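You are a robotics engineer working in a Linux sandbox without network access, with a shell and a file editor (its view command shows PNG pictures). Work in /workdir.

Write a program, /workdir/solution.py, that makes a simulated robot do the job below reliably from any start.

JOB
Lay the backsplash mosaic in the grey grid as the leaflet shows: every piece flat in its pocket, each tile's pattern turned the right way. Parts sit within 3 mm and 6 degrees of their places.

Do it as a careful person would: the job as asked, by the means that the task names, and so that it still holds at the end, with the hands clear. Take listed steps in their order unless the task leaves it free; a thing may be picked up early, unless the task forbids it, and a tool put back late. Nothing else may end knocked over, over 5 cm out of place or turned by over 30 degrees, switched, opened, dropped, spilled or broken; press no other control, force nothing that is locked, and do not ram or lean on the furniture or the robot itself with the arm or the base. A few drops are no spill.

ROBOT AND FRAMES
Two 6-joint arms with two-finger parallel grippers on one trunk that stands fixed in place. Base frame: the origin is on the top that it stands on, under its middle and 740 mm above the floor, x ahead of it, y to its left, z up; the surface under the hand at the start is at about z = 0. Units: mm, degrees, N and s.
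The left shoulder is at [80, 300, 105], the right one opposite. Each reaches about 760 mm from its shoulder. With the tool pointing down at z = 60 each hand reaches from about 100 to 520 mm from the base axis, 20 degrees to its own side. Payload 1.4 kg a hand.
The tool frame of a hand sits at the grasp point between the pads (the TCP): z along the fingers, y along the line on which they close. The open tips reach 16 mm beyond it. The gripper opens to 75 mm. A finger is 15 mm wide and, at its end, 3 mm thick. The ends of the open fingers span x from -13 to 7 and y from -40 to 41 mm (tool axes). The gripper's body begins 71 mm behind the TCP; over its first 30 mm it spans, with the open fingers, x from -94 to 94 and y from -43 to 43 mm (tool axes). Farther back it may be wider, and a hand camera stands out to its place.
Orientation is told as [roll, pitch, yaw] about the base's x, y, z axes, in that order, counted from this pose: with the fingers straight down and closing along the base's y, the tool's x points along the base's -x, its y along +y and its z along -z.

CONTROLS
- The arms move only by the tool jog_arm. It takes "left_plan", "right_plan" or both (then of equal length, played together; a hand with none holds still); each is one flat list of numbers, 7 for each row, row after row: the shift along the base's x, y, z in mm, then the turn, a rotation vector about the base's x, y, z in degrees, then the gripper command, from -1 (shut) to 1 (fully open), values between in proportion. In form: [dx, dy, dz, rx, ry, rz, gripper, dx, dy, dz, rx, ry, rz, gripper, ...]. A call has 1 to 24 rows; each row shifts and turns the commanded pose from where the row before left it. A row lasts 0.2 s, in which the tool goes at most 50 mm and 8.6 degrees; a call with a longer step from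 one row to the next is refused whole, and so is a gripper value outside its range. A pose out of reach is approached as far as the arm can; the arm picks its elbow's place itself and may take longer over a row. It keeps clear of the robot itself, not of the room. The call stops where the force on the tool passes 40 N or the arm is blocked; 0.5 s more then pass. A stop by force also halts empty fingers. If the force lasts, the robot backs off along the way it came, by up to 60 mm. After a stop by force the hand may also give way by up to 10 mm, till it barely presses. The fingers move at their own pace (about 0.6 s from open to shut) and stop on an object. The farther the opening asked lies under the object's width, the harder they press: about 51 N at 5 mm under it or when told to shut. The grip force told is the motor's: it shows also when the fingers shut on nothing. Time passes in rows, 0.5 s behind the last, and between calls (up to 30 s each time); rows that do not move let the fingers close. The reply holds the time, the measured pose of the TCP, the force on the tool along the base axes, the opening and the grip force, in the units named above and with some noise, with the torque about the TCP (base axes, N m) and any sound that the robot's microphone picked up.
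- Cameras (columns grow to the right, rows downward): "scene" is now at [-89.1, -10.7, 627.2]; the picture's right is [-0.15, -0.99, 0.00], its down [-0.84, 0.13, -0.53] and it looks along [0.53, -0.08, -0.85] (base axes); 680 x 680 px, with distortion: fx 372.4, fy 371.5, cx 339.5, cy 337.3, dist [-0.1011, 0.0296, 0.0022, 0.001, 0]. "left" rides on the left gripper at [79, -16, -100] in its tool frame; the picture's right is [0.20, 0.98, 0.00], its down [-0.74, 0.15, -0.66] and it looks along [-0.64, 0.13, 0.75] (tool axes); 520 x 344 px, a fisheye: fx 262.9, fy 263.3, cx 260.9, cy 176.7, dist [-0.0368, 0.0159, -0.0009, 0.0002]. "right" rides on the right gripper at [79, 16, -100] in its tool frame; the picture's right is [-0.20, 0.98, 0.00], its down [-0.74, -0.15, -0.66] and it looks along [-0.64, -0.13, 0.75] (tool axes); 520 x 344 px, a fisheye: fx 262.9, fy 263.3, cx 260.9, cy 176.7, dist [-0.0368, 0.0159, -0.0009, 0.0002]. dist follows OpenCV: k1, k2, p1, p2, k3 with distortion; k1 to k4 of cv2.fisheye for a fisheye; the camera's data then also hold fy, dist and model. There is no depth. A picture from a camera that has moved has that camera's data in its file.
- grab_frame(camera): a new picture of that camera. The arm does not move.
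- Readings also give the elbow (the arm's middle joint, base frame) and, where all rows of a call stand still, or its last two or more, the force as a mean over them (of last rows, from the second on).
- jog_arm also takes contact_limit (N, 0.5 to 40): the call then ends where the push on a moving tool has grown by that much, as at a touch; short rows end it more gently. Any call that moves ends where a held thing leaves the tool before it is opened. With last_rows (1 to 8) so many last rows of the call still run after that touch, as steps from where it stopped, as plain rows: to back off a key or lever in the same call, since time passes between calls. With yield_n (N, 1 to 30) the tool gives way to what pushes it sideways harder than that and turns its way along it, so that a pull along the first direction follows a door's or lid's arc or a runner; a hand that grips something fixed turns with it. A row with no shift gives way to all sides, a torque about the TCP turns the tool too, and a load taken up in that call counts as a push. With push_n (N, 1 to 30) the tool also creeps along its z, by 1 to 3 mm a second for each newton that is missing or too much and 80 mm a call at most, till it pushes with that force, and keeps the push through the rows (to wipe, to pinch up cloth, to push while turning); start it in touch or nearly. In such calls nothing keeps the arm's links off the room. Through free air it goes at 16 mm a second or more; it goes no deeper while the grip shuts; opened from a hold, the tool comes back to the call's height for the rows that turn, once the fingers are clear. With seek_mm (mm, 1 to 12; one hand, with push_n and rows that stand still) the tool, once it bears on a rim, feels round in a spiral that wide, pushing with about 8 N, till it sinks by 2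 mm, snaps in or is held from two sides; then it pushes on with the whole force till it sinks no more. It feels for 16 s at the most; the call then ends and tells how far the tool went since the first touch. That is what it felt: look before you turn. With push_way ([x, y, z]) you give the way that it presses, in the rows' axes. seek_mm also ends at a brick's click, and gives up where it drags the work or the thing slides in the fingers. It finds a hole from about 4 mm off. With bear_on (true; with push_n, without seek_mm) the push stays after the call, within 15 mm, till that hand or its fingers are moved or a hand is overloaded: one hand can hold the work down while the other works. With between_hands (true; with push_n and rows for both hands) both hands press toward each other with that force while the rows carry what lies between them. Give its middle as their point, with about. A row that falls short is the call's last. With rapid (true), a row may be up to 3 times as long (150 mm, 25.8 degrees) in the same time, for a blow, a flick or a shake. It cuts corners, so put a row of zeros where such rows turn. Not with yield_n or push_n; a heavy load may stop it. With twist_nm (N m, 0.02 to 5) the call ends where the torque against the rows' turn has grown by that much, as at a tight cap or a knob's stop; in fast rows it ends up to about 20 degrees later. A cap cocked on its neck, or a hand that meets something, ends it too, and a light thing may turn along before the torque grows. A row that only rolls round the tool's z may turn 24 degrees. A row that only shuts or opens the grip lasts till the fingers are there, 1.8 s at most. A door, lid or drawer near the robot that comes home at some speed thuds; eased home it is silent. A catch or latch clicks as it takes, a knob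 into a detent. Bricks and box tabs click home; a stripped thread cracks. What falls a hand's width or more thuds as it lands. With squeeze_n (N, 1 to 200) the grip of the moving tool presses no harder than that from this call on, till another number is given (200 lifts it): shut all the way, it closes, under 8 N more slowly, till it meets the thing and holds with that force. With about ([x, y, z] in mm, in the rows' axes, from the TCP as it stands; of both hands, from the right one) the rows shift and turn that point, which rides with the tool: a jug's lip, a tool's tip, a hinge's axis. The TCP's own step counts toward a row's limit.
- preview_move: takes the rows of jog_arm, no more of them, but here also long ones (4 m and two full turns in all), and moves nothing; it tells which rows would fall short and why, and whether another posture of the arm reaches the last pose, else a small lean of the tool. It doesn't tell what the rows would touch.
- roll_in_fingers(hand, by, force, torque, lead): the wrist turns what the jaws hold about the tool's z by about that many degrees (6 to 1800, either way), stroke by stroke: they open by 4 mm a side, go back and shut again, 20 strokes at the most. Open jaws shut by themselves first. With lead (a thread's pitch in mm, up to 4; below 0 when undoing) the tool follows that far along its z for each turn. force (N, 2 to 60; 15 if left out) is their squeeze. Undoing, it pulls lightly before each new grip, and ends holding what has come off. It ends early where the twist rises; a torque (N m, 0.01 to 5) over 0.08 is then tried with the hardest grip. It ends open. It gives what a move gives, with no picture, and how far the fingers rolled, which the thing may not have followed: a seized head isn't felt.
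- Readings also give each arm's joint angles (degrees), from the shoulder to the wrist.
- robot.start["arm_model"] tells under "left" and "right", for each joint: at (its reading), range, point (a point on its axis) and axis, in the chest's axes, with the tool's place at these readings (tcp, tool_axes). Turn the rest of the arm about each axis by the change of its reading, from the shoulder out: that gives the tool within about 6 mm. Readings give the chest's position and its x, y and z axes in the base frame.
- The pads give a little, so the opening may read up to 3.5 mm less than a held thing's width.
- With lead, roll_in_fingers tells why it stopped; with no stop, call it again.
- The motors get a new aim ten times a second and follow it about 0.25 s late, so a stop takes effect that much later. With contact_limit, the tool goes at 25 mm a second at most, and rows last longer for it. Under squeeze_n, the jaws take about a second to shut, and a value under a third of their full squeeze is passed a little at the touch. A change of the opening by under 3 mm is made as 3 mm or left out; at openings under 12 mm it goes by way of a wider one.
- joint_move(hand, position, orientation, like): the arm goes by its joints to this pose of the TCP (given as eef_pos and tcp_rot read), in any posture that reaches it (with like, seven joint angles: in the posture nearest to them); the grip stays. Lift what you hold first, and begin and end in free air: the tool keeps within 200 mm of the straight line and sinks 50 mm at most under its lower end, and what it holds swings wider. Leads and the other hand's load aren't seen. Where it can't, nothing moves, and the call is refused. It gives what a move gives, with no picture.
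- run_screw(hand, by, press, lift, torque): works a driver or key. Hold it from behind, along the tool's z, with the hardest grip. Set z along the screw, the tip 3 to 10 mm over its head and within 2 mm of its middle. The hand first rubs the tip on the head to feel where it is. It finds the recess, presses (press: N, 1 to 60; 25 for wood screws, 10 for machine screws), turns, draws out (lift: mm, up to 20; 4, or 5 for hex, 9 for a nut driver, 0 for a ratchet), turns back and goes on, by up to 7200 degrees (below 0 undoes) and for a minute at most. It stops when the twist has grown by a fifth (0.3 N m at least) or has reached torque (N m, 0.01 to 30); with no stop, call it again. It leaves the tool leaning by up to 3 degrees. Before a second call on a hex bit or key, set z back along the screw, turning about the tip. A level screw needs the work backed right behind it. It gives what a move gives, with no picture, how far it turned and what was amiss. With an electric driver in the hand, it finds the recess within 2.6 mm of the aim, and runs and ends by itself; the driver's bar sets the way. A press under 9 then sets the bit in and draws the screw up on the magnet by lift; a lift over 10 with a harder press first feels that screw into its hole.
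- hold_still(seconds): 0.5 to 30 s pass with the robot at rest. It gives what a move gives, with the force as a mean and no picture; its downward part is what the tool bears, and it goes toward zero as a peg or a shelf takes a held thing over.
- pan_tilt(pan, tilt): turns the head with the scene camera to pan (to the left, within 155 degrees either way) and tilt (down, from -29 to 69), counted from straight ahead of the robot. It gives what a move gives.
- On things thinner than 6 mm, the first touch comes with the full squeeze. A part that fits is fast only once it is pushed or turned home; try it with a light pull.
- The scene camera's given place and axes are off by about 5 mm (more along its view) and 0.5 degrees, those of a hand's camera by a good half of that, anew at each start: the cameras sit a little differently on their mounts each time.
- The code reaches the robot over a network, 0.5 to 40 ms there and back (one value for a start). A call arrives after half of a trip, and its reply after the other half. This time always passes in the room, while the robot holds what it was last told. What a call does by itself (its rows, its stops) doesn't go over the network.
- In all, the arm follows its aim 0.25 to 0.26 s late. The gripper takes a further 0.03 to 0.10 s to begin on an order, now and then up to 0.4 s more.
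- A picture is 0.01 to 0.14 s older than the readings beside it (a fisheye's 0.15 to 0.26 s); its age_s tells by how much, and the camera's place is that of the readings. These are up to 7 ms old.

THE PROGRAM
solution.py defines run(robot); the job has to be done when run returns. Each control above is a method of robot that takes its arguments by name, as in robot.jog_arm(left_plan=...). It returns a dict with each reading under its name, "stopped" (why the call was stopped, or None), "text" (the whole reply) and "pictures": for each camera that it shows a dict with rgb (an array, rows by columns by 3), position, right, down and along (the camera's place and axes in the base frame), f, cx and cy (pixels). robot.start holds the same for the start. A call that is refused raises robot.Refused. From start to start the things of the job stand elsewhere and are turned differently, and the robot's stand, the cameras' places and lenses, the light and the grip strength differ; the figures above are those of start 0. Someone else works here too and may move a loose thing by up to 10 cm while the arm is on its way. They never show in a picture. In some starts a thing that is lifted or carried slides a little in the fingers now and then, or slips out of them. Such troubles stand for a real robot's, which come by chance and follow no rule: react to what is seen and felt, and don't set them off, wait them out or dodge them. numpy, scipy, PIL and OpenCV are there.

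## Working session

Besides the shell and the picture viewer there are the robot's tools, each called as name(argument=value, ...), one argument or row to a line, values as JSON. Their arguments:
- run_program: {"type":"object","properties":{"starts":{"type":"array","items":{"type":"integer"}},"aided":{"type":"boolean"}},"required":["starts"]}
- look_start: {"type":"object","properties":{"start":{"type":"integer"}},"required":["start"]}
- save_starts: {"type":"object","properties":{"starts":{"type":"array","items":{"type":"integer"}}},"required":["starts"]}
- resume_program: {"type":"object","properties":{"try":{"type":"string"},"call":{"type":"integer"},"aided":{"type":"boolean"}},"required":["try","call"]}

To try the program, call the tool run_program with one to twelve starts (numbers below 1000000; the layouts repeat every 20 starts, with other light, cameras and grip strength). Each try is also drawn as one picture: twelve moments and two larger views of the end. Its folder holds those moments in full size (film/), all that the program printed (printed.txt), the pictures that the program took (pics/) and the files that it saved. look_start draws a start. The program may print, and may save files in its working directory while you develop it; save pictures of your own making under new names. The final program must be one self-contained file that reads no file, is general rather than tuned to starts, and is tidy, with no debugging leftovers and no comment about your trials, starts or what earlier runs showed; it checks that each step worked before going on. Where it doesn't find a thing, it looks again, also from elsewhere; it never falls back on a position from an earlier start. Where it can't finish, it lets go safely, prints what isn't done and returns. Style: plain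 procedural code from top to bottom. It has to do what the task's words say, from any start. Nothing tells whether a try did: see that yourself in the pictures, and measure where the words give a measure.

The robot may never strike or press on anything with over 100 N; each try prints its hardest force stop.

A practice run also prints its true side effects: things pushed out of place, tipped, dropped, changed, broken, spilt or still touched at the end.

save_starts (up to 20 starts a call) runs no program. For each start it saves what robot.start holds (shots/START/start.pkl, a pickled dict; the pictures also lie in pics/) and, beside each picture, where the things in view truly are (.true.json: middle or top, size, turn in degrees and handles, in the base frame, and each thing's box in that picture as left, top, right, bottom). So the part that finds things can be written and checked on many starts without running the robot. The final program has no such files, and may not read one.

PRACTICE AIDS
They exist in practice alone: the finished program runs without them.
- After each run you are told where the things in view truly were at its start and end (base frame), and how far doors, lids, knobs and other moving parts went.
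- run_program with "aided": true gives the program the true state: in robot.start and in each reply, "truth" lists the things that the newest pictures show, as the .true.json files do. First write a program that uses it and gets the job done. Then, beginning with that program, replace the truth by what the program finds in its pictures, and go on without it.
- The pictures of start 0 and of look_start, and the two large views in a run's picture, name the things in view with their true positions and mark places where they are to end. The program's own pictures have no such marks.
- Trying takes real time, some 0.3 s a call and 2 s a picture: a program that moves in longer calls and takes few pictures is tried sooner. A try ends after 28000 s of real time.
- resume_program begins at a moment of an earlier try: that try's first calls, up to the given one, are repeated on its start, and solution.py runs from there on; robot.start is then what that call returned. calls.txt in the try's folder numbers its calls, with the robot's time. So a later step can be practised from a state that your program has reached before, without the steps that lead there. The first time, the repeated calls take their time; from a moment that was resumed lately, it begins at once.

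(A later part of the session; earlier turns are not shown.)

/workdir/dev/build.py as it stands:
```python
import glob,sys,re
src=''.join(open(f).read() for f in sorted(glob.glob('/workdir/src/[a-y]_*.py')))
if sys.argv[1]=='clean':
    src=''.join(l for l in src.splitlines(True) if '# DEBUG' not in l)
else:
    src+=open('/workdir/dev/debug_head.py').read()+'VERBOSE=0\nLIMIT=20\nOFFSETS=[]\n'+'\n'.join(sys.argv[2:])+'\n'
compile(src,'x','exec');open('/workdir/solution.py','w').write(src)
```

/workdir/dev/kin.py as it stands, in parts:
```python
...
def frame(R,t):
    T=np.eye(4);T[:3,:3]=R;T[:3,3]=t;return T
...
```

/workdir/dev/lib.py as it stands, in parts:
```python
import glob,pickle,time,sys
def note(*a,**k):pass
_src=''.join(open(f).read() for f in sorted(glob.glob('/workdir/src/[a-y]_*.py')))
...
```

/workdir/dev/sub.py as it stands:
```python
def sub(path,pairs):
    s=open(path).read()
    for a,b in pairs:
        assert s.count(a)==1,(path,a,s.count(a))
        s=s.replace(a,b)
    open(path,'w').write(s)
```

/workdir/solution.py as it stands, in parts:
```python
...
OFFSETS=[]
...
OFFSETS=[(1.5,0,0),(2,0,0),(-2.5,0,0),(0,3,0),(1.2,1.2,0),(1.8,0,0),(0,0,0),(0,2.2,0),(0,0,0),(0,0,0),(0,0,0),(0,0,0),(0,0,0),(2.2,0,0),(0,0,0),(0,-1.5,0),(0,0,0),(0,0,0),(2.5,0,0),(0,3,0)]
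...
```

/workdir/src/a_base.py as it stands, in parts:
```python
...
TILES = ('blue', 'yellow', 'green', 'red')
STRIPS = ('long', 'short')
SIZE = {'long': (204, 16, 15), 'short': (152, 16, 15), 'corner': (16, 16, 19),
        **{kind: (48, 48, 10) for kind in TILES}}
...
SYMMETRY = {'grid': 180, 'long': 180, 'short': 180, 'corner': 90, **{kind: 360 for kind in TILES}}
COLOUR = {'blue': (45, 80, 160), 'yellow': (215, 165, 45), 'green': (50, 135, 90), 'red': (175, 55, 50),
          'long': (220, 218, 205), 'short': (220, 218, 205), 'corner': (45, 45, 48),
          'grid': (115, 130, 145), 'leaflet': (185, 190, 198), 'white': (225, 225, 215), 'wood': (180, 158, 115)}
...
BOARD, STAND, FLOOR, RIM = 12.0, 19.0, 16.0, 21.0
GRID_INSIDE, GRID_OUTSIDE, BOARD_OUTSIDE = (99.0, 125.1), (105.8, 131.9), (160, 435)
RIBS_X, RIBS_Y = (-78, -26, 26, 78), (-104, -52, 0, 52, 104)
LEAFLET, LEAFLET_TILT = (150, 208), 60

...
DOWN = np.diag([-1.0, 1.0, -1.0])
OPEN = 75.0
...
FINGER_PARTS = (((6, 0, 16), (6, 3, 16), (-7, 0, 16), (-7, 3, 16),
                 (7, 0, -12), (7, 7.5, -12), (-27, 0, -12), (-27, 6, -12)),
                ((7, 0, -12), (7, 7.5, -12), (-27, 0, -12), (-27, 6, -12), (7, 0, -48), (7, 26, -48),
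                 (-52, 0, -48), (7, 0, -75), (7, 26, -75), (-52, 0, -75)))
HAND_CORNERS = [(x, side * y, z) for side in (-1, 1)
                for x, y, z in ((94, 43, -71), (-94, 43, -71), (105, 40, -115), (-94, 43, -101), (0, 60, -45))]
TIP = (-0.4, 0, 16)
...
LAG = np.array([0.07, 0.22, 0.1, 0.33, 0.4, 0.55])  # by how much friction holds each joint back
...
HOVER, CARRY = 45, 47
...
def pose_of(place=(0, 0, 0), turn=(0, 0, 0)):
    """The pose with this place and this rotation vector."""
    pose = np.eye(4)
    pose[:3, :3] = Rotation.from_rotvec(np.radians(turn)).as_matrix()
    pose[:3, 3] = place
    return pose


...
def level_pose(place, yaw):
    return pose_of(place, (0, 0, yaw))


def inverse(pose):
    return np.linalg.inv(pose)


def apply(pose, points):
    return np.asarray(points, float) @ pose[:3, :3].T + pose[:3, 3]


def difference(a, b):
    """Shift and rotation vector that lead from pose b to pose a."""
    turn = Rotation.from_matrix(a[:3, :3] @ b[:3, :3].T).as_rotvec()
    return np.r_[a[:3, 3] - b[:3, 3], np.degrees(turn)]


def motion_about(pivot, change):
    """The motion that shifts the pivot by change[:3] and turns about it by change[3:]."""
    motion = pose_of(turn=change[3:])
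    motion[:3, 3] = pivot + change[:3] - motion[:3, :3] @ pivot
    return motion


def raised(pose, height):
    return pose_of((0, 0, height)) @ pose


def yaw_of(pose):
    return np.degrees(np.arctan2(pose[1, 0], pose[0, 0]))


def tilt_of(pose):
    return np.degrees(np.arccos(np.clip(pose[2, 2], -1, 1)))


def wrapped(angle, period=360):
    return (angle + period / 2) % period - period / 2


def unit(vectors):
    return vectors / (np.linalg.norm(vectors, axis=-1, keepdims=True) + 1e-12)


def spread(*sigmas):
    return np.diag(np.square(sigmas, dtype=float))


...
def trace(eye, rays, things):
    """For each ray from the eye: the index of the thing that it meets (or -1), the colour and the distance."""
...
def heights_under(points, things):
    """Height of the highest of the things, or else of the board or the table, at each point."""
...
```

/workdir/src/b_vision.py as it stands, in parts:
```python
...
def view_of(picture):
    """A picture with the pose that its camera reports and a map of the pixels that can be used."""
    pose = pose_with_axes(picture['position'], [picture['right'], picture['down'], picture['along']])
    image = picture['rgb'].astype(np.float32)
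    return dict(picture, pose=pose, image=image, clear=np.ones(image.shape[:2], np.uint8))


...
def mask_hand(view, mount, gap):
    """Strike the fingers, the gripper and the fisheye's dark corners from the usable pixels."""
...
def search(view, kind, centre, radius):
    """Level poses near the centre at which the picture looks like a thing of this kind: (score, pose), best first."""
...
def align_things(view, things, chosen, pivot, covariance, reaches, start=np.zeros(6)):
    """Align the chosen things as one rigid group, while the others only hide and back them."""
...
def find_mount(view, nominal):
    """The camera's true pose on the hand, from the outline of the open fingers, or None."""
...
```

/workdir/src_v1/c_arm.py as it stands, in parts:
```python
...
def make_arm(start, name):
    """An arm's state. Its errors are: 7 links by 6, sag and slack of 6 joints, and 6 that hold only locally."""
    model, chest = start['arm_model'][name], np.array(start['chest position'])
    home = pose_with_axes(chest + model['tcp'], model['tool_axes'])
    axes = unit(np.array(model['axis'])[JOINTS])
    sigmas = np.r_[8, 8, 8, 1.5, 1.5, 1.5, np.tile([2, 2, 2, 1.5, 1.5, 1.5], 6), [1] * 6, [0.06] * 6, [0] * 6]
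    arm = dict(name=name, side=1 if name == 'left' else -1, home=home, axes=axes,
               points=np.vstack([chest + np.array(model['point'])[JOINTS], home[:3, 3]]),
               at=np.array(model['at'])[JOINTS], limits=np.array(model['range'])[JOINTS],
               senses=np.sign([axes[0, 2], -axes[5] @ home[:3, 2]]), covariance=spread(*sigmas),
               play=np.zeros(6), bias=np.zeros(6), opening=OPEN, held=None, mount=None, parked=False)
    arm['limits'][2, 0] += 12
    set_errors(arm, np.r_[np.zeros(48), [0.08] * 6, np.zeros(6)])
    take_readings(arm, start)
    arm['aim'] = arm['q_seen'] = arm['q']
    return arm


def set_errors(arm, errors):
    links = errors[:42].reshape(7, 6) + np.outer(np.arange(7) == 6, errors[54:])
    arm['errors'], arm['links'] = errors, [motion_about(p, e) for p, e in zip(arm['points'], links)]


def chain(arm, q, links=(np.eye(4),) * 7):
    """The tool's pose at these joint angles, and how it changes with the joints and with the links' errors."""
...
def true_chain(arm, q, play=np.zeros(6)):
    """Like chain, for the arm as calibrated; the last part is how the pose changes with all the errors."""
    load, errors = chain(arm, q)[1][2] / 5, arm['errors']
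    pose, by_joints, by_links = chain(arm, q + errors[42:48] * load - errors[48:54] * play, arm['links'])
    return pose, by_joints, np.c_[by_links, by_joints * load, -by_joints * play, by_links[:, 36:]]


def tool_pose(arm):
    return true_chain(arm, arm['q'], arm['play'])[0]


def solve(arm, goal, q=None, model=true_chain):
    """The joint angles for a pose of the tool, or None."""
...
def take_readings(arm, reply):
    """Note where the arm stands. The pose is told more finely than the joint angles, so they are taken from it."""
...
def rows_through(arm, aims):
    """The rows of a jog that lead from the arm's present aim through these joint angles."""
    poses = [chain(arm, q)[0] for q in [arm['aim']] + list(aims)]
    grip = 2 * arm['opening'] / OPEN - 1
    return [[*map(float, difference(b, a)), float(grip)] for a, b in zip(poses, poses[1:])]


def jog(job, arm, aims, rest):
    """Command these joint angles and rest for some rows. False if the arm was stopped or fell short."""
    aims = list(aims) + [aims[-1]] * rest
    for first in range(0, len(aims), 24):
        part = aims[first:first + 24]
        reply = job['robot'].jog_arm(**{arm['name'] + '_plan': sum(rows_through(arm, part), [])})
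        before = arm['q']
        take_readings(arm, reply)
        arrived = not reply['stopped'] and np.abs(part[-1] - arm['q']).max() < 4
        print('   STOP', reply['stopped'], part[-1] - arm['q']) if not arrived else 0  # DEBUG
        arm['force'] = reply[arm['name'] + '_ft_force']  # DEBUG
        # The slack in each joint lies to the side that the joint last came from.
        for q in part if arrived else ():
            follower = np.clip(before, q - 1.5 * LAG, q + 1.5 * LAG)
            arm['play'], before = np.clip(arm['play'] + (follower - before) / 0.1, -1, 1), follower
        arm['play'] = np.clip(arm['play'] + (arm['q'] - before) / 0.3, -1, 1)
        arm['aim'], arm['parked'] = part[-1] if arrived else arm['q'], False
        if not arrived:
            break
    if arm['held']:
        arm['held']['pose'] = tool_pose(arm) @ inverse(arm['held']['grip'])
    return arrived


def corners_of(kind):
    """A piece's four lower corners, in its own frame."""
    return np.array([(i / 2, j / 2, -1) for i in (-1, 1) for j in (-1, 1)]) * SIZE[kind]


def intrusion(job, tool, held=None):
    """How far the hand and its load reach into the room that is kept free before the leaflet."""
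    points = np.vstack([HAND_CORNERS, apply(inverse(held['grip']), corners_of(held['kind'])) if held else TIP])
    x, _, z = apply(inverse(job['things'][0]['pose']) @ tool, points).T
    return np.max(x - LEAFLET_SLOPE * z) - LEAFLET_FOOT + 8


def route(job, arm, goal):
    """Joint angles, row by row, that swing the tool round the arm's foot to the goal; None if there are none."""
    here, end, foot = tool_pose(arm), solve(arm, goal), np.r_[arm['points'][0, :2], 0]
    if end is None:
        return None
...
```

View /workdir/pics/a.png

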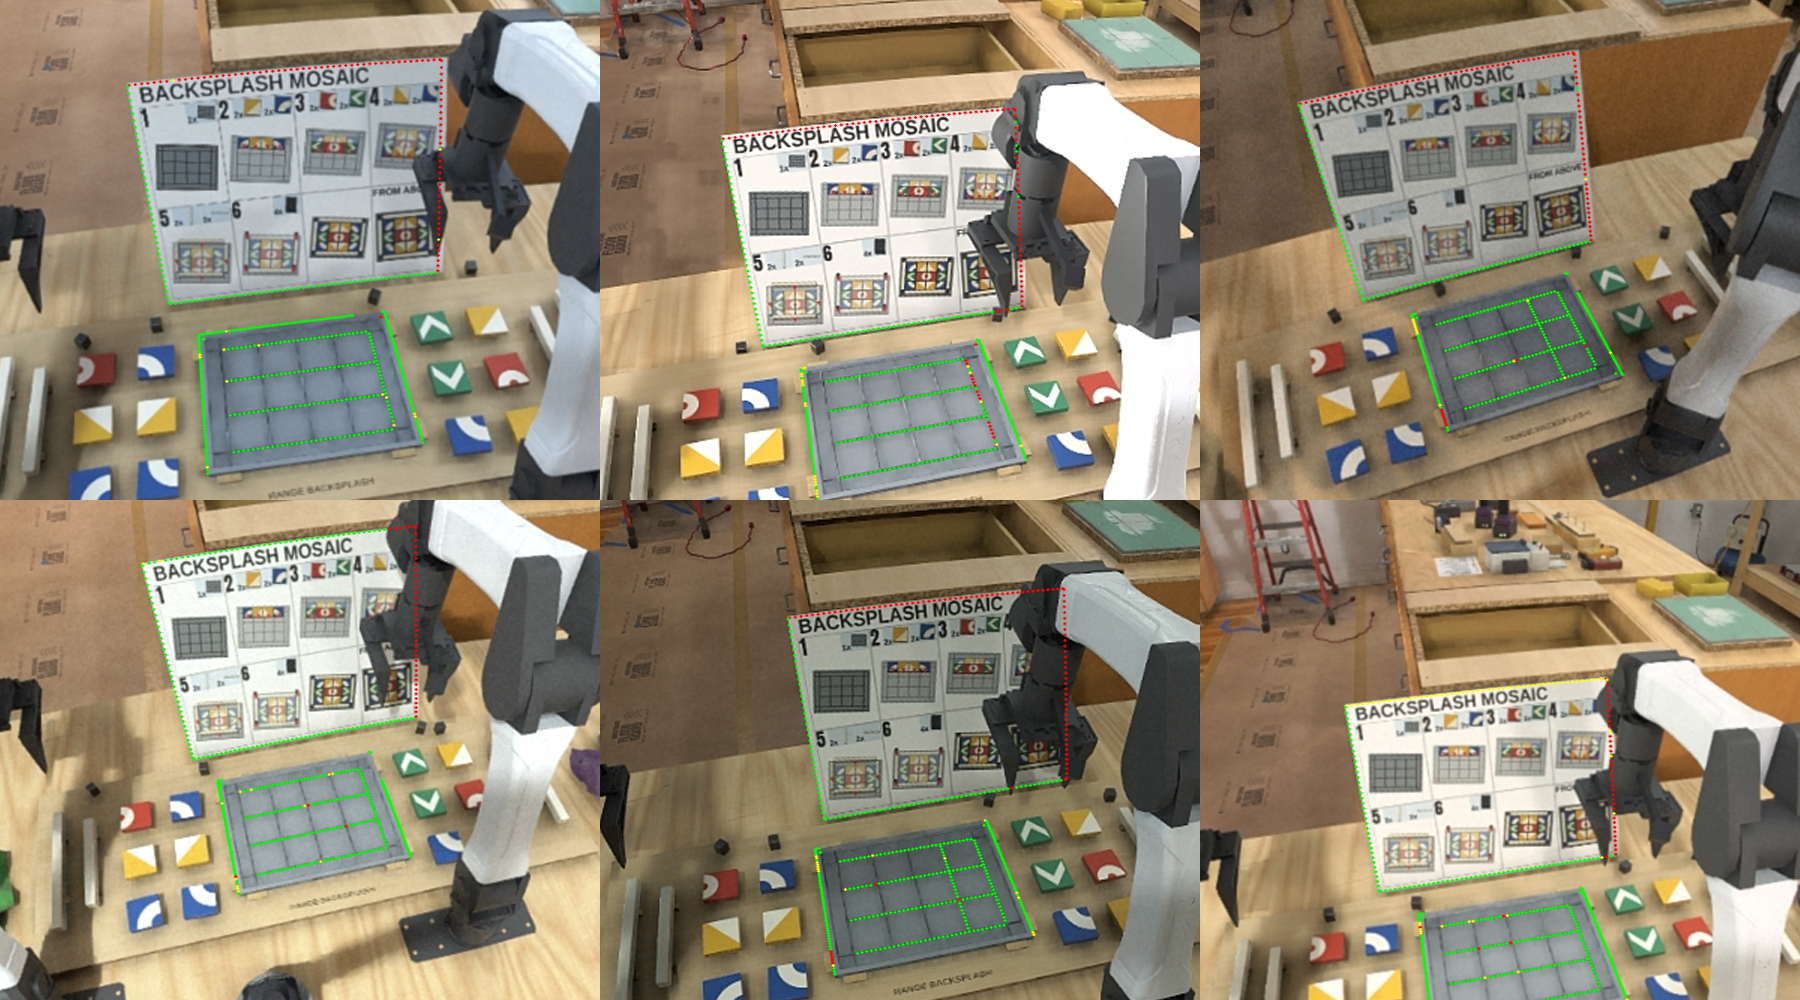

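```bash
cd /workdir && grep -h -A3 STOP runs/00[678]*/log.txt | cut -c1-200 | head -40; sed -n 40,75p runs/006_start0/calls.txt | cut -c1-150; grep -h settle runs/008_start2/log.txt | head -40
```

```text
40 94.6 s jog_arm
41 95.9 s jog_arm
42 97.0 s preview_move
43 97.0 s preview_move
44 102.4 s jog_arm
45 106.7 s jog_arm
46 106.7 s grab_frame
47 108.8 s jog_arm
48 108.8 s grab_frame
49 110.3 s jog_arm
50 111.9 s jog_arm
51 113.2 s jog_arm
52 114.5 s jog_arm
53 115.8 s jog_arm
54 117.2 s jog_arm
55 118.7 s jog_arm
56 120.0 s jog_arm
57 125.2 s jog_arm
58 125.2 s grab_frame
59 126.8 s jog_arm
60 128.1 s jog_arm
61 129.4 s jog_arm
62 130.7 s jog_arm
63 132.1 s jog_arm
64 132.1 s grab_frame
65 133.6 s jog_arm
66 135.0 s jog_arm
67 136.3 s jog_arm
68 137.6 s jog_arm
69 138.9 s jog_arm
70 139.0 s grab_frame
71 140.3 s jog_arm
72 141.7 s jog_arm
73 143.0 s jog_arm
74 144.3 s jog_arm
75 144.3 s grab_frame
      settle [ 0.78  0.41  1.4   0.23 -0.41  0.16] [0. 0. 0. 0. 0. 0.]
      settle [0.99 1.68 1.57 0.21 0.19 0.04] [ 0.03 -0.15  0.05 -0.11  0.16 -0.1 ]
      settle [-0.55 -0.53 -1.93 -0.28  0.24  0.13] [-0.05  0.02 -0.45  0.14 -0.01 -0.18]
      settle [-0.23 -0.27 -0.03 -0.01  0.01  0.01] [-0.06  0.17 -0.41  0.17 -0.09 -0.25]
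      settle [ 0.25  0.87  1.22 -0.06 -0.04 -0.23] [-0.05  0.13 -0.35  0.15 -0.09 -0.25]
      settle [ 0.73 -0.21  0.51  0.04 -0.03  0.18] [ 0.01  0.21 -0.65  0.39 -0.03 -0.06]
      settle [-0.89 -0.41 -0.06  0.04 -0.04 -0.13] [-0.04  0.25 -0.78  0.45 -0.06 -0.21]
      settle [-0.21 -0.38  0.53  0.03 -0.14 -0.12] [-0.03  0.07 -0.48  0.3  -0.05 -0.12]
      settle [-0.26 -0.71 -0.44 -0.15  0.17 -0.14] [-0.03 -0.09 -0.3   0.2  -0.01 -0.06]
      settle [ 0.08  0.09  0.95 -0.17 -0.03 -0.04] [-0.05  0.   -0.34  0.24  0.1   0.  ]
      settle [-0.15 -0.21 -1.5  -0.05  0.08  0.07] [ 0.01 -0.05 -0.39  0.31  0.2   0.09]
      settle [ 0.35 -0.57 -1.   -0.05  0.09  0.17] [ 0.    0.01 -0.27  0.18  0.19  0.04]
      settle [0.02 0.02 0.58 0.15 0.06 0.07] [-0.05  0.07 -0.22  0.14  0.18 -0.12]
      settle [-1.19 -1.09  1.08 -0.15  0.12 -0.13] [-0.09  0.03 -0.25  0.19  0.08 -0.19]
      settle [-0.69  0.11 -0.05 -0.06  0.11 -0.03] [-0.09 -0.1  -0.18  0.36  0.11 -0.11]
      settle [ 0.    0.74  0.5   0.15  0.19 -0.04] [-0.06 -0.09 -0.19  0.42  0.1  -0.06]
      settle [-0.34  0.09 -0.24  0.12 -0.1   0.07] [-0.07  0.   -0.41  0.59 -0.05 -0.05]
      settle [ 1.42  1.82 -0.28  0.52 -0.25  0.18] [-0.05 -0.12 -0.2   0.41 -0.07 -0.07]
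      settle [ 1.43 -0.64 -0.2  -0.17 -0.11 -0.01] [-0.06 -0.13 -0.19  0.1  -0.22 -0.18]
      settle [ 0.25 -0.27 -0.6  -0.27 -0.01 -0.01] [-0.13 -0.01 -0.34  0.14 -0.11 -0.25]
      settle [-1.88 -0.66  0.04  0.03  0.11  0.1 ] [-0.1   0.11 -0.41  0.19  0.02 -0.23]
      settle [-0.54 -0.6   0.13 -0.07  0.11 -0.01] [-0.04 -0.14  0.02  0.04 -0.04 -0.22]
      settle [ 0.98  0.72 -0.    0.07  0.01  0.05] [-0.05 -0.19  0.08  0.09 -0.07 -0.22]
      settle [-0.15 -0.21  0.22  0.18  0.   -0.06] [-0.05 -0.05 -0.11  0.14 -0.11 -0.24]
      settle [ 0.53 -0.66  0.01 -0.02 -0.14 -0.23] [-0.11 -0.13 -0.04  0.1  -0.21 -0.26]
      settle [-0.81  0.44  0.23 -0.    0.06  0.07] [-0.22 -0.14 -0.03  0.02 -0.22 -0.23]
      settle [ 0.39 -0.02  1.   -0.02 -0.14 -0.03] [-0.17 -0.24 -0.    0.12 -0.21 -0.22]
      settle [-1.12  0.92 -2.08 -0.01  0.2   0.08] [-0.16 -0.32 -0.09  0.21 -0.22 -0.2 ]
      settle [-1.21 -0.06 -0.49  0.1   0.29 -0.12] [-0.05 -0.24  0.09  0.06 -0.26 -0.13]
      settle [-1.12 -0.07 -0.47 -0.01  0.2  -0.12] [-0.07 -0.24  0.14  0.13 -0.39 -0.08]
      settle [-1.01  0.34  0.31  0.1   0.29 -0.11] [-0.06 -0.25  0.22  0.17 -0.42  0.01]
      settle [-1.14  0.81  0.04  0.26  0.55  0.24] [-0.05 -0.23  0.15  0.36 -0.54  0.09]
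      settle [-0.79  0.49 -1.11  0.04  0.17  0.33] [-0.06 -0.14 -0.01  0.67 -0.8  -0.05]
      settle [-1.01  0.56 -0.22  0.23  0.15  0.03] [-0.01 -0.11  0.1   0.62 -0.8  -0.19]
      settle [-1.04  0.55 -0.22  0.32  0.05  0.02] [ 0.01 -0.17  0.2   0.61 -0.8  -0.19]
      settle [-1.04  0.97 -0.66  0.21  0.23 -0.18] [ 0.01 -0.31  0.39  0.5  -0.8  -0.19]
      settle [-1.32  1.82  1.16  0.64  0.6   0.03] [ 0.05 -0.28  0.43  0.51 -0.8  -0.03]
      settle [-0.91  0.89 -0.6   0.43  0.42 -0.08] [ 0.03 -0.25  0.16  0.8  -0.8  -0.04]
      settle [-1.57  1.56 -0.48  0.41  0.22  0.01] [-0.02 -0.18  0.11  0.8  -0.8  -0.03]
      settle [-1.38  1.18 -0.24  0.44  0.22  0.16] [ 0.05 -0.26  0.25  0.76 -0.8   0.05]
```

```bash
cd /workdir && python3 - <<'E'
import sys;sys.path.insert(0,'dev')
from sub import sub
sub('src/a_base.py',[("(150, 208), 60","(150, 211), 60")])
s=open('src/c_arm.py').read()
head=s[:s.index("def jog(job")]
tail='''def jog(job, arm, aims, rest):
    """Command these joint angles and rest for some rows. False if the arm was stopped or fell short."""
    steps = [arm['aim']]
    for q, row in zip(aims, rows_through(arm, aims)):
        count = int(max(np.linalg.norm(row[:3]) / 30, np.linalg.norm(row[3:6]) / 7)) + 1
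        steps += list(np.linspace(steps[-1], q, count + 1)[1:])
    steps += [steps[-1]] * rest
    for first in range(1, len(steps), 24):
        part, before = steps[first:first + 24], arm['q']
        reply = job['robot'].jog_arm(**{arm['name'] + '_plan': sum(rows_through(arm, part), [])})
        take_readings(arm, reply)
        arrived = not reply['stopped'] and np.abs(part[-1] - arm['q']).max() < 5
        note_jog(arm, before, part, reply, arrived)  # DEBUG
        # The slack in each joint lies to the side that the joint last came from.
        for q in part if arrived else ():
            follower = np.clip(before, q - 1.5 * LAG, q + 1.5 * LAG)
            arm['play'], before = np.clip(arm['play'] + (follower - before) / 0.1, -1, 1), follower
        arm['play'] = np.clip(arm['play'] + (arm['q'] - before) / 0.3, -1, 1)
        arm['aim'], arm['parked'] = part[-1] if arrived else arm['q'], False
        if not arrived:
            break
    if arm['held']:
        arm['held']['pose'] = tool_pose(arm) @ inverse(arm['held']['grip'])
    return arrived


def corners_of(kind):
    """A piece's four lower corners, in its own frame."""
    return np.array([(i / 2, j / 2, -1) for i in (-1, 1) for j in (-1, 1)]) * SIZE[kind]


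def finger_points(gap):
    return np.vstack([(np.array(part) + (0, gap / 2, 0)) * (1, side, 1) for part in FINGER_PARTS for side in (-1, 1)])


def intrusion(job, tool, gap, held=None):
    """How far the hand reaches into the room that is kept free round the leaflet. Only fingers may pass beside it."""
    if len(job['things']) < 2:
        return -np.inf
    to_leaflet, slim = inverse(job['things'][1]['pose']) @ tool, finger_points(gap)
    bulky = np.vstack([HAND_CORNERS, apply(inverse(held['grip']), corners_of(held['kind'])) if held else HAND_CORNERS])
    _, y, z = apply(to_leaflet, slim).T
    beside = LEAFLET[1] - np.abs(y).min() if y.min() * y.max() > 0 else np.inf
    return max(8 - apply(to_leaflet, bulky)[:, 2].min(), 5 + min(-z.min(), beside))


def strain(job, arm, tool, gap):
    """How awkward a pose of the tool is for the arm: infinite if it is out of reach or too near the leaflet."""
    free = np.linalg.norm(tool[:2, 3] - arm['points'][0, :2]) < 600 and intrusion(job, tool, gap) < 0
    q = solve(arm, tool) if free else None
    if q is None:
        return np.inf
    room = np.minimum(q - arm['limits'][:, 0], arm['limits'][:, 1] - q)
    return np.sum((np.array([10, 10, 30, 6, 10, 10]) / room) ** 2) if room.min() > 3 else np.inf


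def route(job, arm, goal):
    """Joint angles, row by row, that swing the tool round the arm's foot to the goal; None if there are none."""
    here, end, foot = tool_pose(arm), solve(arm, goal), np.r_[arm['points'][0, :2], 0]
    if end is None:
        return None
    swing = (end - arm['q'])[[0, 5]] @ arm['senses']
    rest = difference(pose_of(turn=(0, 0, -swing)) @ goal, here)[3:]
    polar = [np.array([np.arctan2(y, x), np.hypot(x, y), z]) for x, y, z in (here[:3, 3] - foot, goal[:3, 3] - foot)]
    span = max(np.linalg.norm(goal[:3, 3] - here[:3, 3]) / 20, (here[2, 3] - goal[2, 3]) / 8,
               (abs(swing) + np.linalg.norm(rest)) / 5.5)
    count, path = int(np.ceil(span + 0.7)), [arm['q']]
    for share in np.arange(1, count) / count:
        share -= 0.07 * np.sin(2 * np.pi * share)
        angle, radius, height = polar[0] + share * (polar[1] - polar[0])
        pose = pose_of(turn=(0, 0, share * swing)) @ pose_of(turn=share * rest) @ here
        pose[:3, 3] = foot + (radius * np.cos(angle), radius * np.sin(angle), height)
        if np.linalg.norm(polar[1][:2] - polar[0][:2]) > 10 or abs(swing) > 10:
            dodge = 1.2 * intrusion(job, pose, arm['opening'], arm['held'])
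            pose[0, 3] -= np.clip(dodge, 0, 12 * min(len(path), count - len(path)))
        q = solve(arm, pose, path[-1])
        path.append(path[-1] + (end - path[-1]) / (count + 1 - len(path)) if q is None else q)
    return list(np.clip(path[1:] + [end], arm['limits'][:, 0] + 1, arm['limits'][:, 1] - 1))


def move(job, arm, goal, opening=None, rest=0):
    """Take the tool to a pose, to within a millimetre or two."""
    arm['opening'] = arm['opening'] if opening is None else opening
    path = route(job, arm, goal)
    if path is None:
        return False
    last_leg = path[-1] - ([arm['q']] * 3 + path)[-4]
    lead = arm['bias'] * 0.5 + np.clip(last_leg / 0.3, -1, 1) * LAG
    return jog(job, arm, [q + lead for q in path], rest)


def settle(job, arm, goal, within):
    """Come down onto a pose close by; False if something is in the way.

    The joints always come from the same side, so that friction always costs the same.
    """
    q = solve(arm, goal, arm['q'])
    if q is None:
        return False
    by_joints = chain(arm, q)[1]
    up = np.linalg.solve(by_joints, (0, 0, 4, 0, 0, 0))
    way = -np.sign(up)
    # The foot and the wrist come from opposite sides, so that the tool hardly strays sideways.
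    way[[0, 4, 5]] = 1, -np.sign(by_joints[:3, 0] @ by_joints[:3, 4]), 1
    back = -way * np.maximum(np.abs(up), 2.5 * LAG + 0.25)
    high = 0
    for attempt in range(10):
        aim = q + way * (LAG + arm['errors'][48:54]) + arm['bias']
        if not jog(job, arm, [aim + share * back for share in (1, 1, 0.6, 0.25, 0)], 2):
            return False
        arm['play'] = way
        error = difference(goal, tool_pose(arm))
        note_settle(arm, q, way, error)  # DEBUG
        high = high + 1 if error[2] < -2 else 0
        if high > 1 or error[2] < -3.5:
            jog(job, arm, [aim + back], 1)
            return False
        step = np.clip(np.linalg.solve(by_joints, error), -0.4, 0.4)
        arm['bias'] = np.clip(arm['bias'] + (0.4 + 0.3 / (1 + attempt)) * step, -1, 1)
        if np.abs(error / (1, 1, 1.8, 1.2, 1.2, 0.9)).max() < within * (1 + 0.08 * attempt):
            break
    return True


def set_fingers(job, arm, opening):
    arm['opening'] = opening
    return jog(job, arm, [arm['aim']], 2)


def pointing_down(place, yaw, lean=0):
    """A pose of the tool. With a positive lean the fingers point ahead, to the camera's side."""
    pose = level_pose(place, yaw) @ pose_of(turn=(0, lean, 0))
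    pose[:3, :3] = pose[:3, :3] @ DOWN
    return pose


def rise(job, arm, height):
    """Lift the tool straight up to at least this height."""
    here = tool_pose(arm)
    return here[2, 3] > height - 3 or move(job, arm, raised(here, height - here[2, 3]))


def park(job, arm):
    """Swing the arm out to its own side, clear of the work and of the head's view."""
    yaw = 110 * arm['side']
    place = apply(level_pose(arm['points'][0] * (1, 1, 0), yaw), (300, 0, 170))
    for height in (100, 140):
        if not arm['parked']:
            rise(job, arm, height)
            arm['parked'] = move(job, arm, pointing_down(place, yaw, -20), OPEN)


def make_room(job, arm):
    for other in job['arms']:
        if other is not arm:
            park(job, other)


def take_picture(job, camera):
    view = view_of(job['robot'].grab_frame(camera=camera)['pictures'][camera])
    job['shots'] = view['number'] = job.get('shots', 0) + 1  # DEBUG
    return view


def landmarks(job):
    """The indices of the grid and of the pieces that lie in it."""
    return [i for i, thing in enumerate(job['things']) if i == 0 or thing.get('pocket')]


def look(job, arm):
    """A picture of the hand's camera, after which the arm's calibration is renewed on what shows of the grid."""
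    view = take_picture(job, arm['name'])
    mask_hand(view, arm['mount'], arm['gap'])
    view['located'] = recalibrate(job, arm, view, 0.65) or recalibrate(job, arm, view, 0.7, 3)
    if arm['held']:
        arm['held']['pose'] = tool_pose(arm) @ inverse(arm['held']['grip'])
    return view


def recalibrate(job, arm, view, needed, doubt=0):
    """One step of a Kalman filter on the arm's errors. Sets the view's pose; False if the grid wasn't made out."""
    kept = np.r_[np.ones(54), [0.9 * np.exp(-np.abs(arm['q'] - arm['q_seen']).max() / 8)] * 6]
    set_errors(arm, arm['errors'] * kept)
    local = np.r_[np.zeros(54), [0.7] * 3, [0.15] * 3]
    arm['covariance'] = arm['covariance'] * np.outer(kept, kept) + spread(*local * np.sqrt(1 - kept ** 2))
    arm['q_seen'], covariance = arm['q'], arm['covariance'] + spread(*2 * doubt * local)
    pose, _, by_errors = true_chain(arm, arm['q'], arm['play'])
    view['pose'], expected = pose @ arm['mount'], by_errors @ covariance @ by_errors.T
    sigma = np.sqrt(np.diag(expected))
    reaches = [r for r in (40, 28, 18, 10) if r < 4 * sigma[:3].max() + 8 * sigma[3:].max()] + [6, 3, 2]
    best = None
    for x, y in ((0, 0), (1, 1), (1, -1), (-1, 1), (-1, -1)):
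        start = 1.3 * sigma * (x, y, 0, 0, 0, 0)
        fit = align_things(view, job['things'], landmarks(job), pose[:3, 3], expected, reaches, start)
        if fit and fit['count'] > 70 and (not best or fit['share'] > best['share']):
            best = fit
        if not fit or fit['share'] > 0.85 or len(reaches) == 3:
            break
    note('grid', view, best or fit, job, arm)  # DEBUG
    if not best or best['share'] < needed:
        return False
    gain = covariance @ by_errors.T @ np.linalg.inv(expected)
    arm['covariance'] = covariance - gain @ (expected - best['covariance']) @ gain.T
    for _ in range(3):
        set_errors(arm, arm['errors'] + gain @ difference(inverse(best['motion']) @ pose, tool_pose(arm)))
    view['pose'] = tool_pose(arm) @ arm['mount']
    return True


def calibrate(job, arm):
    """Look at the grid from several sides; find the camera's place on the hand and the arm's errors."""
    grid, side, shots = job['things'][0]['pose'], arm['side'], []
    stations = ((0, 20, 115, 0, -10), (-30, 70, 90, -45, -5), (20, 90, 95, -90, -15), (50, 40, 85, 10, -15),
                (-50, 0, 80, -20, 0), (-10, 60, 100, 40, -5), (0, 100, 110, -60, -20), (-40, 100, 100, 0, -10))
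    make_room(job, arm)
    for x, y, z, yaw, lean in stations:
        place = apply(grid, (x, side * y, 0)) * (1, 1, 0) + (0, 0, z)
        poses = [pointing_down(place + (0, side * out, 0), side * yaw, lean) for out in range(0, 151, 30)]
        poses = [pose for pose in poses if strain(job, arm, pose, OPEN) < 12]
        if poses and len(shots) < 6 and move(job, arm, poses[0], OPEN, 3):
            shots.append((take_picture(job, arm['name']), arm['q'], arm['play']))
    if len(shots) < 3:
        return False
    view, q, _ = shots[0]
    nominal = inverse(chain(arm, q)[0]) @ view['pose']
    steady = dict(view, image=np.median([shot[0]['image'] for shot in shots], axis=0))
    mounts = (find_mount(picture, nominal) for picture in [steady] + [shot[0] for shot in shots])
    arm['mount'] = next((mount for mount in mounts if mount is not None), nominal)
    # A view that was matched wrongly makes the others fail, so each is tried as the first.
    trials = []
    for first in range(len(shots)):
        trial, left = dict(arm), shots[first:] + shots[:first]
        for shot in left * 2:
            view, trial['q'], trial['play'] = shot
            mask_hand(view, arm['mount'], OPEN)
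            if any(shot is other for other in left) and recalibrate(job, trial, view, 0.8):
                left = [other for other in left if other is not shot]
        trials.append((len(left), first, trial))
        if not left:
            break
    unmatched, _, trial = min(trials)
    arm.update(trial, q=arm['q'], play=arm['play'])
    print('calibrated', arm['name'], [t[0] for t in trials], len(shots), difference(arm['mount'], nominal))  # DEBUG
    return len(shots) - unmatched >= 3


'''
open('src/c_arm.py','w').write(head+tail)
sub('src/c_arm.py',[("held=None, mount=None, parked=False)","held=None, mount=None, parked=False, ready=False)")])
E
cat > src/d_job.py <<'E'
# ---------------------------------------------------------------- finding the things

def pieces(job):
    return job['things'][2:]


def loose(job, kind=None):
    return [piece for piece in pieces(job) if not piece['pocket'] and kind in (None, piece['kind'])]


def others(job, piece):
    return [thing for thing in job['things'] if thing is not piece]


def missing(job, kind):
    return sum(p['kind'] == kind for p in job['pockets']) - sum(p['kind'] == kind for p in pieces(job))


def give_up_on(job, piece):
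    """Forget a piece that isn't where it seemed to be, and distrust that place."""
    job['doubts'].append((piece['kind'], piece['pose'][:2, 3]))
    job['things'] = others(job, piece)


def footprint(kind):
    return (np.mgrid[-0.4:0.5:0.2, -0.4:0.5:0.2, -1:0].reshape(3, -1).T * SIZE[kind])


def overlap(a, b):
    """The larger of the shares by which two pieces cover each other, seen from above."""
    def covered(one, other):
        points = apply(inverse(other['pose']) @ one['pose'], footprint(one['kind']))
        return np.mean((np.abs(points[:, :2]) < np.array(SIZE[other['kind']][:2]) / 2 + 3).all(1))

    return max(covered(a, b), covered(b, a))


def head_views(job):
    """Pictures of the head's camera: first as it stood at the start, then turned to either side."""
    make_room(job, None)
    pan, tilt = job['robot'].start['head pan, tilt']
    for turn in (0, -25, 25):
        job['robot'].pan_tilt(pan=pan + turn, tilt=tilt)
        job['robot'].hold_still(seconds=0.5)
        view = take_picture(job, 'scene')
        if job['things']:
            fit = align_things(view, job['things'], landmarks(job), view['pose'][:3, 3],
                               spread(6, 6, 6, 0.6, 0.6, 0.6), (8, 5, 3, 2))
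            note('head', view, fit, job)  # DEBUG
            if fit and fit['share'] > 0.6:
                view['pose'] = inverse(fit['motion']) @ view['pose']
        yield view


def hand_views(job):
    """Pictures of the hands' cameras from all over the board."""
    for arm in (arm for arm in job['arms'] if arm['ready']):
        make_room(job, arm)
        rise(job, arm, 120)
        for x, y in ((-90, 450), (90, 450), (90, 250), (-90, 250), (-90, 50), (90, 50)):
            place = apply(job['things'][0]['pose'], (x, y * arm['side'], 120 - FLOOR))
            poses = [pointing_down(place, yaw, -20) for yaw in range(-90, 91, 30)]
            pose = min(poses, key=lambda pose: strain(job, arm, pose, OPEN))
            if strain(job, arm, pose, OPEN) < 12 and move(job, arm, pose, OPEN, 2):
                yield look(job, arm)


def find_grid(job):
    """Find the grid and the leaflet that leans behind it."""
    for view in head_views(job):
        for score, pose in search(view, 'grid', np.array([300, 0, FLOOR]), 300)[:1]:
            fit = align_things(view, [dict(kind='grid', pose=pose)], [0], pose[:3, 3],
                               spread(8, 8, 8, 0.3, 0.3, 3), (5, 3, 2, 2))
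            if score < 0.6 or not fit or fit['share'] < 0.6:
                continue
            # The camera's place is least sure along its view; the grid's known height settles it.
            seen, along = fit['motion'] @ pose, view['pose'][:3, 2]
            grid = level_pose(seen[:3, 3] + along * (FLOOR - seen[2, 3]) / along[2], yaw_of(seen))
            view['pose'], leaflets = grid @ inverse(seen) @ view['pose'], []
            for y in range(-120, 121, 40):
                foot = grid @ pose_of((BOARD_OUTSIDE[0] + 15, y, -FLOOR), (0, -LEAFLET_TILT, 0))
                guess = foot @ pose_of((LEAFLET[0], 0, 0))
                fit = align_things(view, [dict(kind='leaflet', pose=guess)], [0], guess[:3, 3],
                                   spread(20, 30, 0.1, 0.1, 0.1, 2), (14, 8, 4, 3, 2))
                leaflets += [(fit['share'], fit['motion'] @ guess)] if fit else []
            share, leaflet = max(leaflets, key=lambda match: match[0], default=(0, None))
            print('grid', grid[:3, 3], yaw_of(grid), 'leaflet', share, apply(inverse(grid) @ leaflet, (-150, 0, 0)))  # DEBUG
            if share > 0.3:
                job['things'] = [dict(kind='grid', pose=grid), dict(kind='leaflet', pose=leaflet)]
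                return True
    return False


def collect(job, view):
    """Add those of the missing pieces that show in this picture."""
    grid, leaflet = job['things'][:2]
    eye, found = view['pose'][:3, 3], []
    for kind in (kind for kind in SIZE if missing(job, kind)):
        top = (BOARD if kind == 'corner' else STAND) + SIZE[kind][2] - FLOOR
        for centre in ((x, y, top) for x in (-150, 30, 210) for y in range(-450, 451, 180)):
            for score, pose in search(view, kind, apply(grid['pose'], centre), 92):
                place = apply(inverse(grid['pose']), pose[:3, 3])
                doubts = sum(k == kind and np.linalg.norm(p - pose[:2, 3]) < 20 for k, p in job['doubts'])
                doubts += trace(eye, unit(pose[None, :3, 3] - eye), [leaflet])[0][0] == 0
                doubts += np.max(np.abs(place[:2]) - BOARD_OUTSIDE) > 40
                found.append((score - 0.1 * doubts, dict(kind=kind, pose=pose, pocket=None, failed=[])))
    for score, piece in sorted(found, key=lambda match: -match[0]):
        clash = any(overlap(piece, p) > (0.3 if not p['pocket'] or COLOUR[p['kind']] == COLOUR[piece['kind']] else 0.9)
                    for p in pieces(job))
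        if score > 0.55 and missing(job, piece['kind']) and not clash:
            job['things'].append(piece)
            print('  survey', piece['kind'], round(score, 2), piece['pose'][:2, 3].round(), round(yaw_of(piece['pose'])))  # DEBUG


def survey(job, kinds):
    """Look for the missing pieces of these kinds: with the head's camera, then with those of the hands."""
    for views in (head_views, hand_views):
        for view in views(job):
            collect(job, view)
            if not any(missing(job, kind) for kind in kinds):
                return


def refine(job, view, piece, pose, covariance, reaches):
    """Align a piece on its edges from this pose on. Gives its pose and the share of its edges that were found."""
    things = others(job, piece) + [dict(piece, pose=pose)]
    fit = align_things(view, things, [len(things) - 1], pose[:3, 3], covariance, reaches)
    note(piece['kind'], view, fit, job)  # DEBUG
    return (fit['motion'] @ pose, fit['share']) if fit else (pose, 0)


def put_on_ground(job, view, piece, pose):
    """A piece's distance is the least sure part of its pose: if it lies about level on something, that settles it."""
    kind, eye = piece['kind'], view['pose'][:3, 3]
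    choices = []
    for level in (0, BOARD, FLOOR) + (() if kind == 'corner' else (STAND,)):
        rise = level + SIZE[kind][2] - pose[2, 3]
        flat = level_pose(pose[:3, 3] + (pose[:3, 3] - eye) * rise / (pose[2, 3] - eye[2]), yaw_of(pose))
        under = np.median(heights_under(apply(flat, footprint(kind)), others(job, piece)))
        if abs(under - (BOARD if level == STAND else level)) < 1:
            choices.append((abs(rise), level, flat))
    rise, _, flat = min(choices, default=(np.inf, 0, None))
    if rise > (3 if kind in TILES else 7) or tilt_of(pose) > (3 if kind in TILES else 6):
        return None
    return refine(job, view, piece, flat, spread(2, 2, 0.7, 0.3, 0.3, 2), (3, 2, 2))


def locate(job, view, piece):
    """Find a loose piece in a picture of the hand, at or near where it was last seen."""
    kind, was = piece['kind'], piece['pose']
    twins = [p for p in pieces(job) if p is not piece and COLOUR[p['kind']] == COLOUR[kind]]
    matches = [(score - 0.001 * np.linalg.norm(pose[:3, 3] - was[:3, 3]), pose)
               for score, pose in search(view, kind, was[:3, 3], 115)
               if all(overlap(dict(piece, pose=pose), twin) < 0.7 for twin in twins)]
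    for score, guess in sorted(matches, key=lambda match: -match[0])[:3]:
        fits = [refine(job, view, piece, guess, spread(6, 6, 6, tilt, tilt, 8), (10, 6, 4, 3, 2, 2)) for tilt in (1.5, 8)]
        pose, share = fits[1] if fits[1][1] > fits[0][1] + 0.08 else fits[0]
        grounded = put_on_ground(job, view, piece, pose)
        print('   locate', kind, round(score, 2), round(share, 2), difference(pose, was), pose[2, 3].round(1), grounded and (round(grounded[1], 2), grounded[0][2, 3].round(1)))  # DEBUG
        if grounded and grounded[1] > share - 0.1:
            pose, share = grounded
        if score > 0.4 and share > 0.5 and score + share > 1.2:
            turn = yaw_of(inverse(was) @ pose)
            piece['pose'] = pose @ level_pose((0, 0, 0), wrapped(turn, SYMMETRY[kind]) - turn)
            return True
    return False


# ---------------------------------------------------------------- choosing piece, arm and grip

def wide(kind):
    """The opening at which the fingers leave a piece in full view."""
    return SIZE[kind][1] + 27


def grip_of(kind, yaw, lean):
    """The tool's pose in a piece's frame. The tips take only its top, and a strip so that one end stays in view."""
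    depth = (4.0 if kind in TILES else 6.0) - 3.2 * abs(np.sin(np.radians(lean)))
    along = SIZE[kind][0] / 2 - 55 if kind in STRIPS else 0
    return pointing_down(apply(level_pose((0, 0, -depth), yaw), (along, 0, 0)), yaw, lean) @ pose_of(-np.array(TIP))


def finger_room(tool, narrow, wide, things):
    """The least height of the fingers above these things while they move between two openings."""
    points = [(x, side * (gap / 2 + out), z) for side in (-1, 1) for gap in np.linspace(narrow, wide, 4)
              for back, thick, z in ((-8, 4.5, 16), (-15, 6, 6)) for x in np.linspace(back, 7, 5) for out in (1, thick)]
    points = apply(tool, points)
    return np.min(points[:, 2] - heights_under(points, things))


def approach_opening(job, piece, tool):
    """The opening with which the fingers pass down beside a piece, or None if others stand too close."""
    width, things = SIZE[piece['kind']][1], others(job, piece)
    return next((width + air for air in (14, 8, 4) if finger_room(tool, width, width + air + 2, things) > 0), None)


def release_height(job, piece, tool):
    """How far above this pose the tool has to stay for its fingers to open clear of the neighbours."""
    width = SIZE[piece['kind']][1]
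    return max(0, 1 - finger_room(tool, width, width + 8, others(job, piece)))


def grip_costs(job, thing, picking):
    """The cost of each grip (arm, lean, yaw) on a loose piece, or on one in its pocket."""
    kind, costs = thing['kind'], {}
    for yaw in (0, 180) if kind in STRIPS else (0, 90, 180, 270):
        for lean in (0, -7, 7, -14, 14, -22, 22):
            tool = thing['pose'] @ grip_of(kind, yaw, lean)
            if picking:
                opening = approach_opening(job, thing, tool)
                extra = np.inf if opening is None else 0.5 * (SIZE[kind][1] + 14 - opening)
            else:
                extra = 0.3 * release_height(job, thing, tool)
            for arm in (arm for arm in job['arms'] if arm['ready']):
                cost = extra + (lean / 10) ** 2
                for height, gap in ((0, SIZE[kind][1] + 14), (14, wide(kind)), (HOVER, wide(kind))):
                    cost += 0.7 * strain(job, arm, raised(tool, height), gap) if cost < np.inf else 0
                if cost < np.inf:
                    costs[arm['name'], lean, yaw] = cost
    return costs


def in_grid(job, piece):
    points = apply(inverse(job['things'][0]['pose']) @ piece['pose'], footprint(piece['kind']))
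    return (np.abs(points[:, :2]) < GRID_OUTSIDE).all(1).any()


def plans_for(job, pocket):
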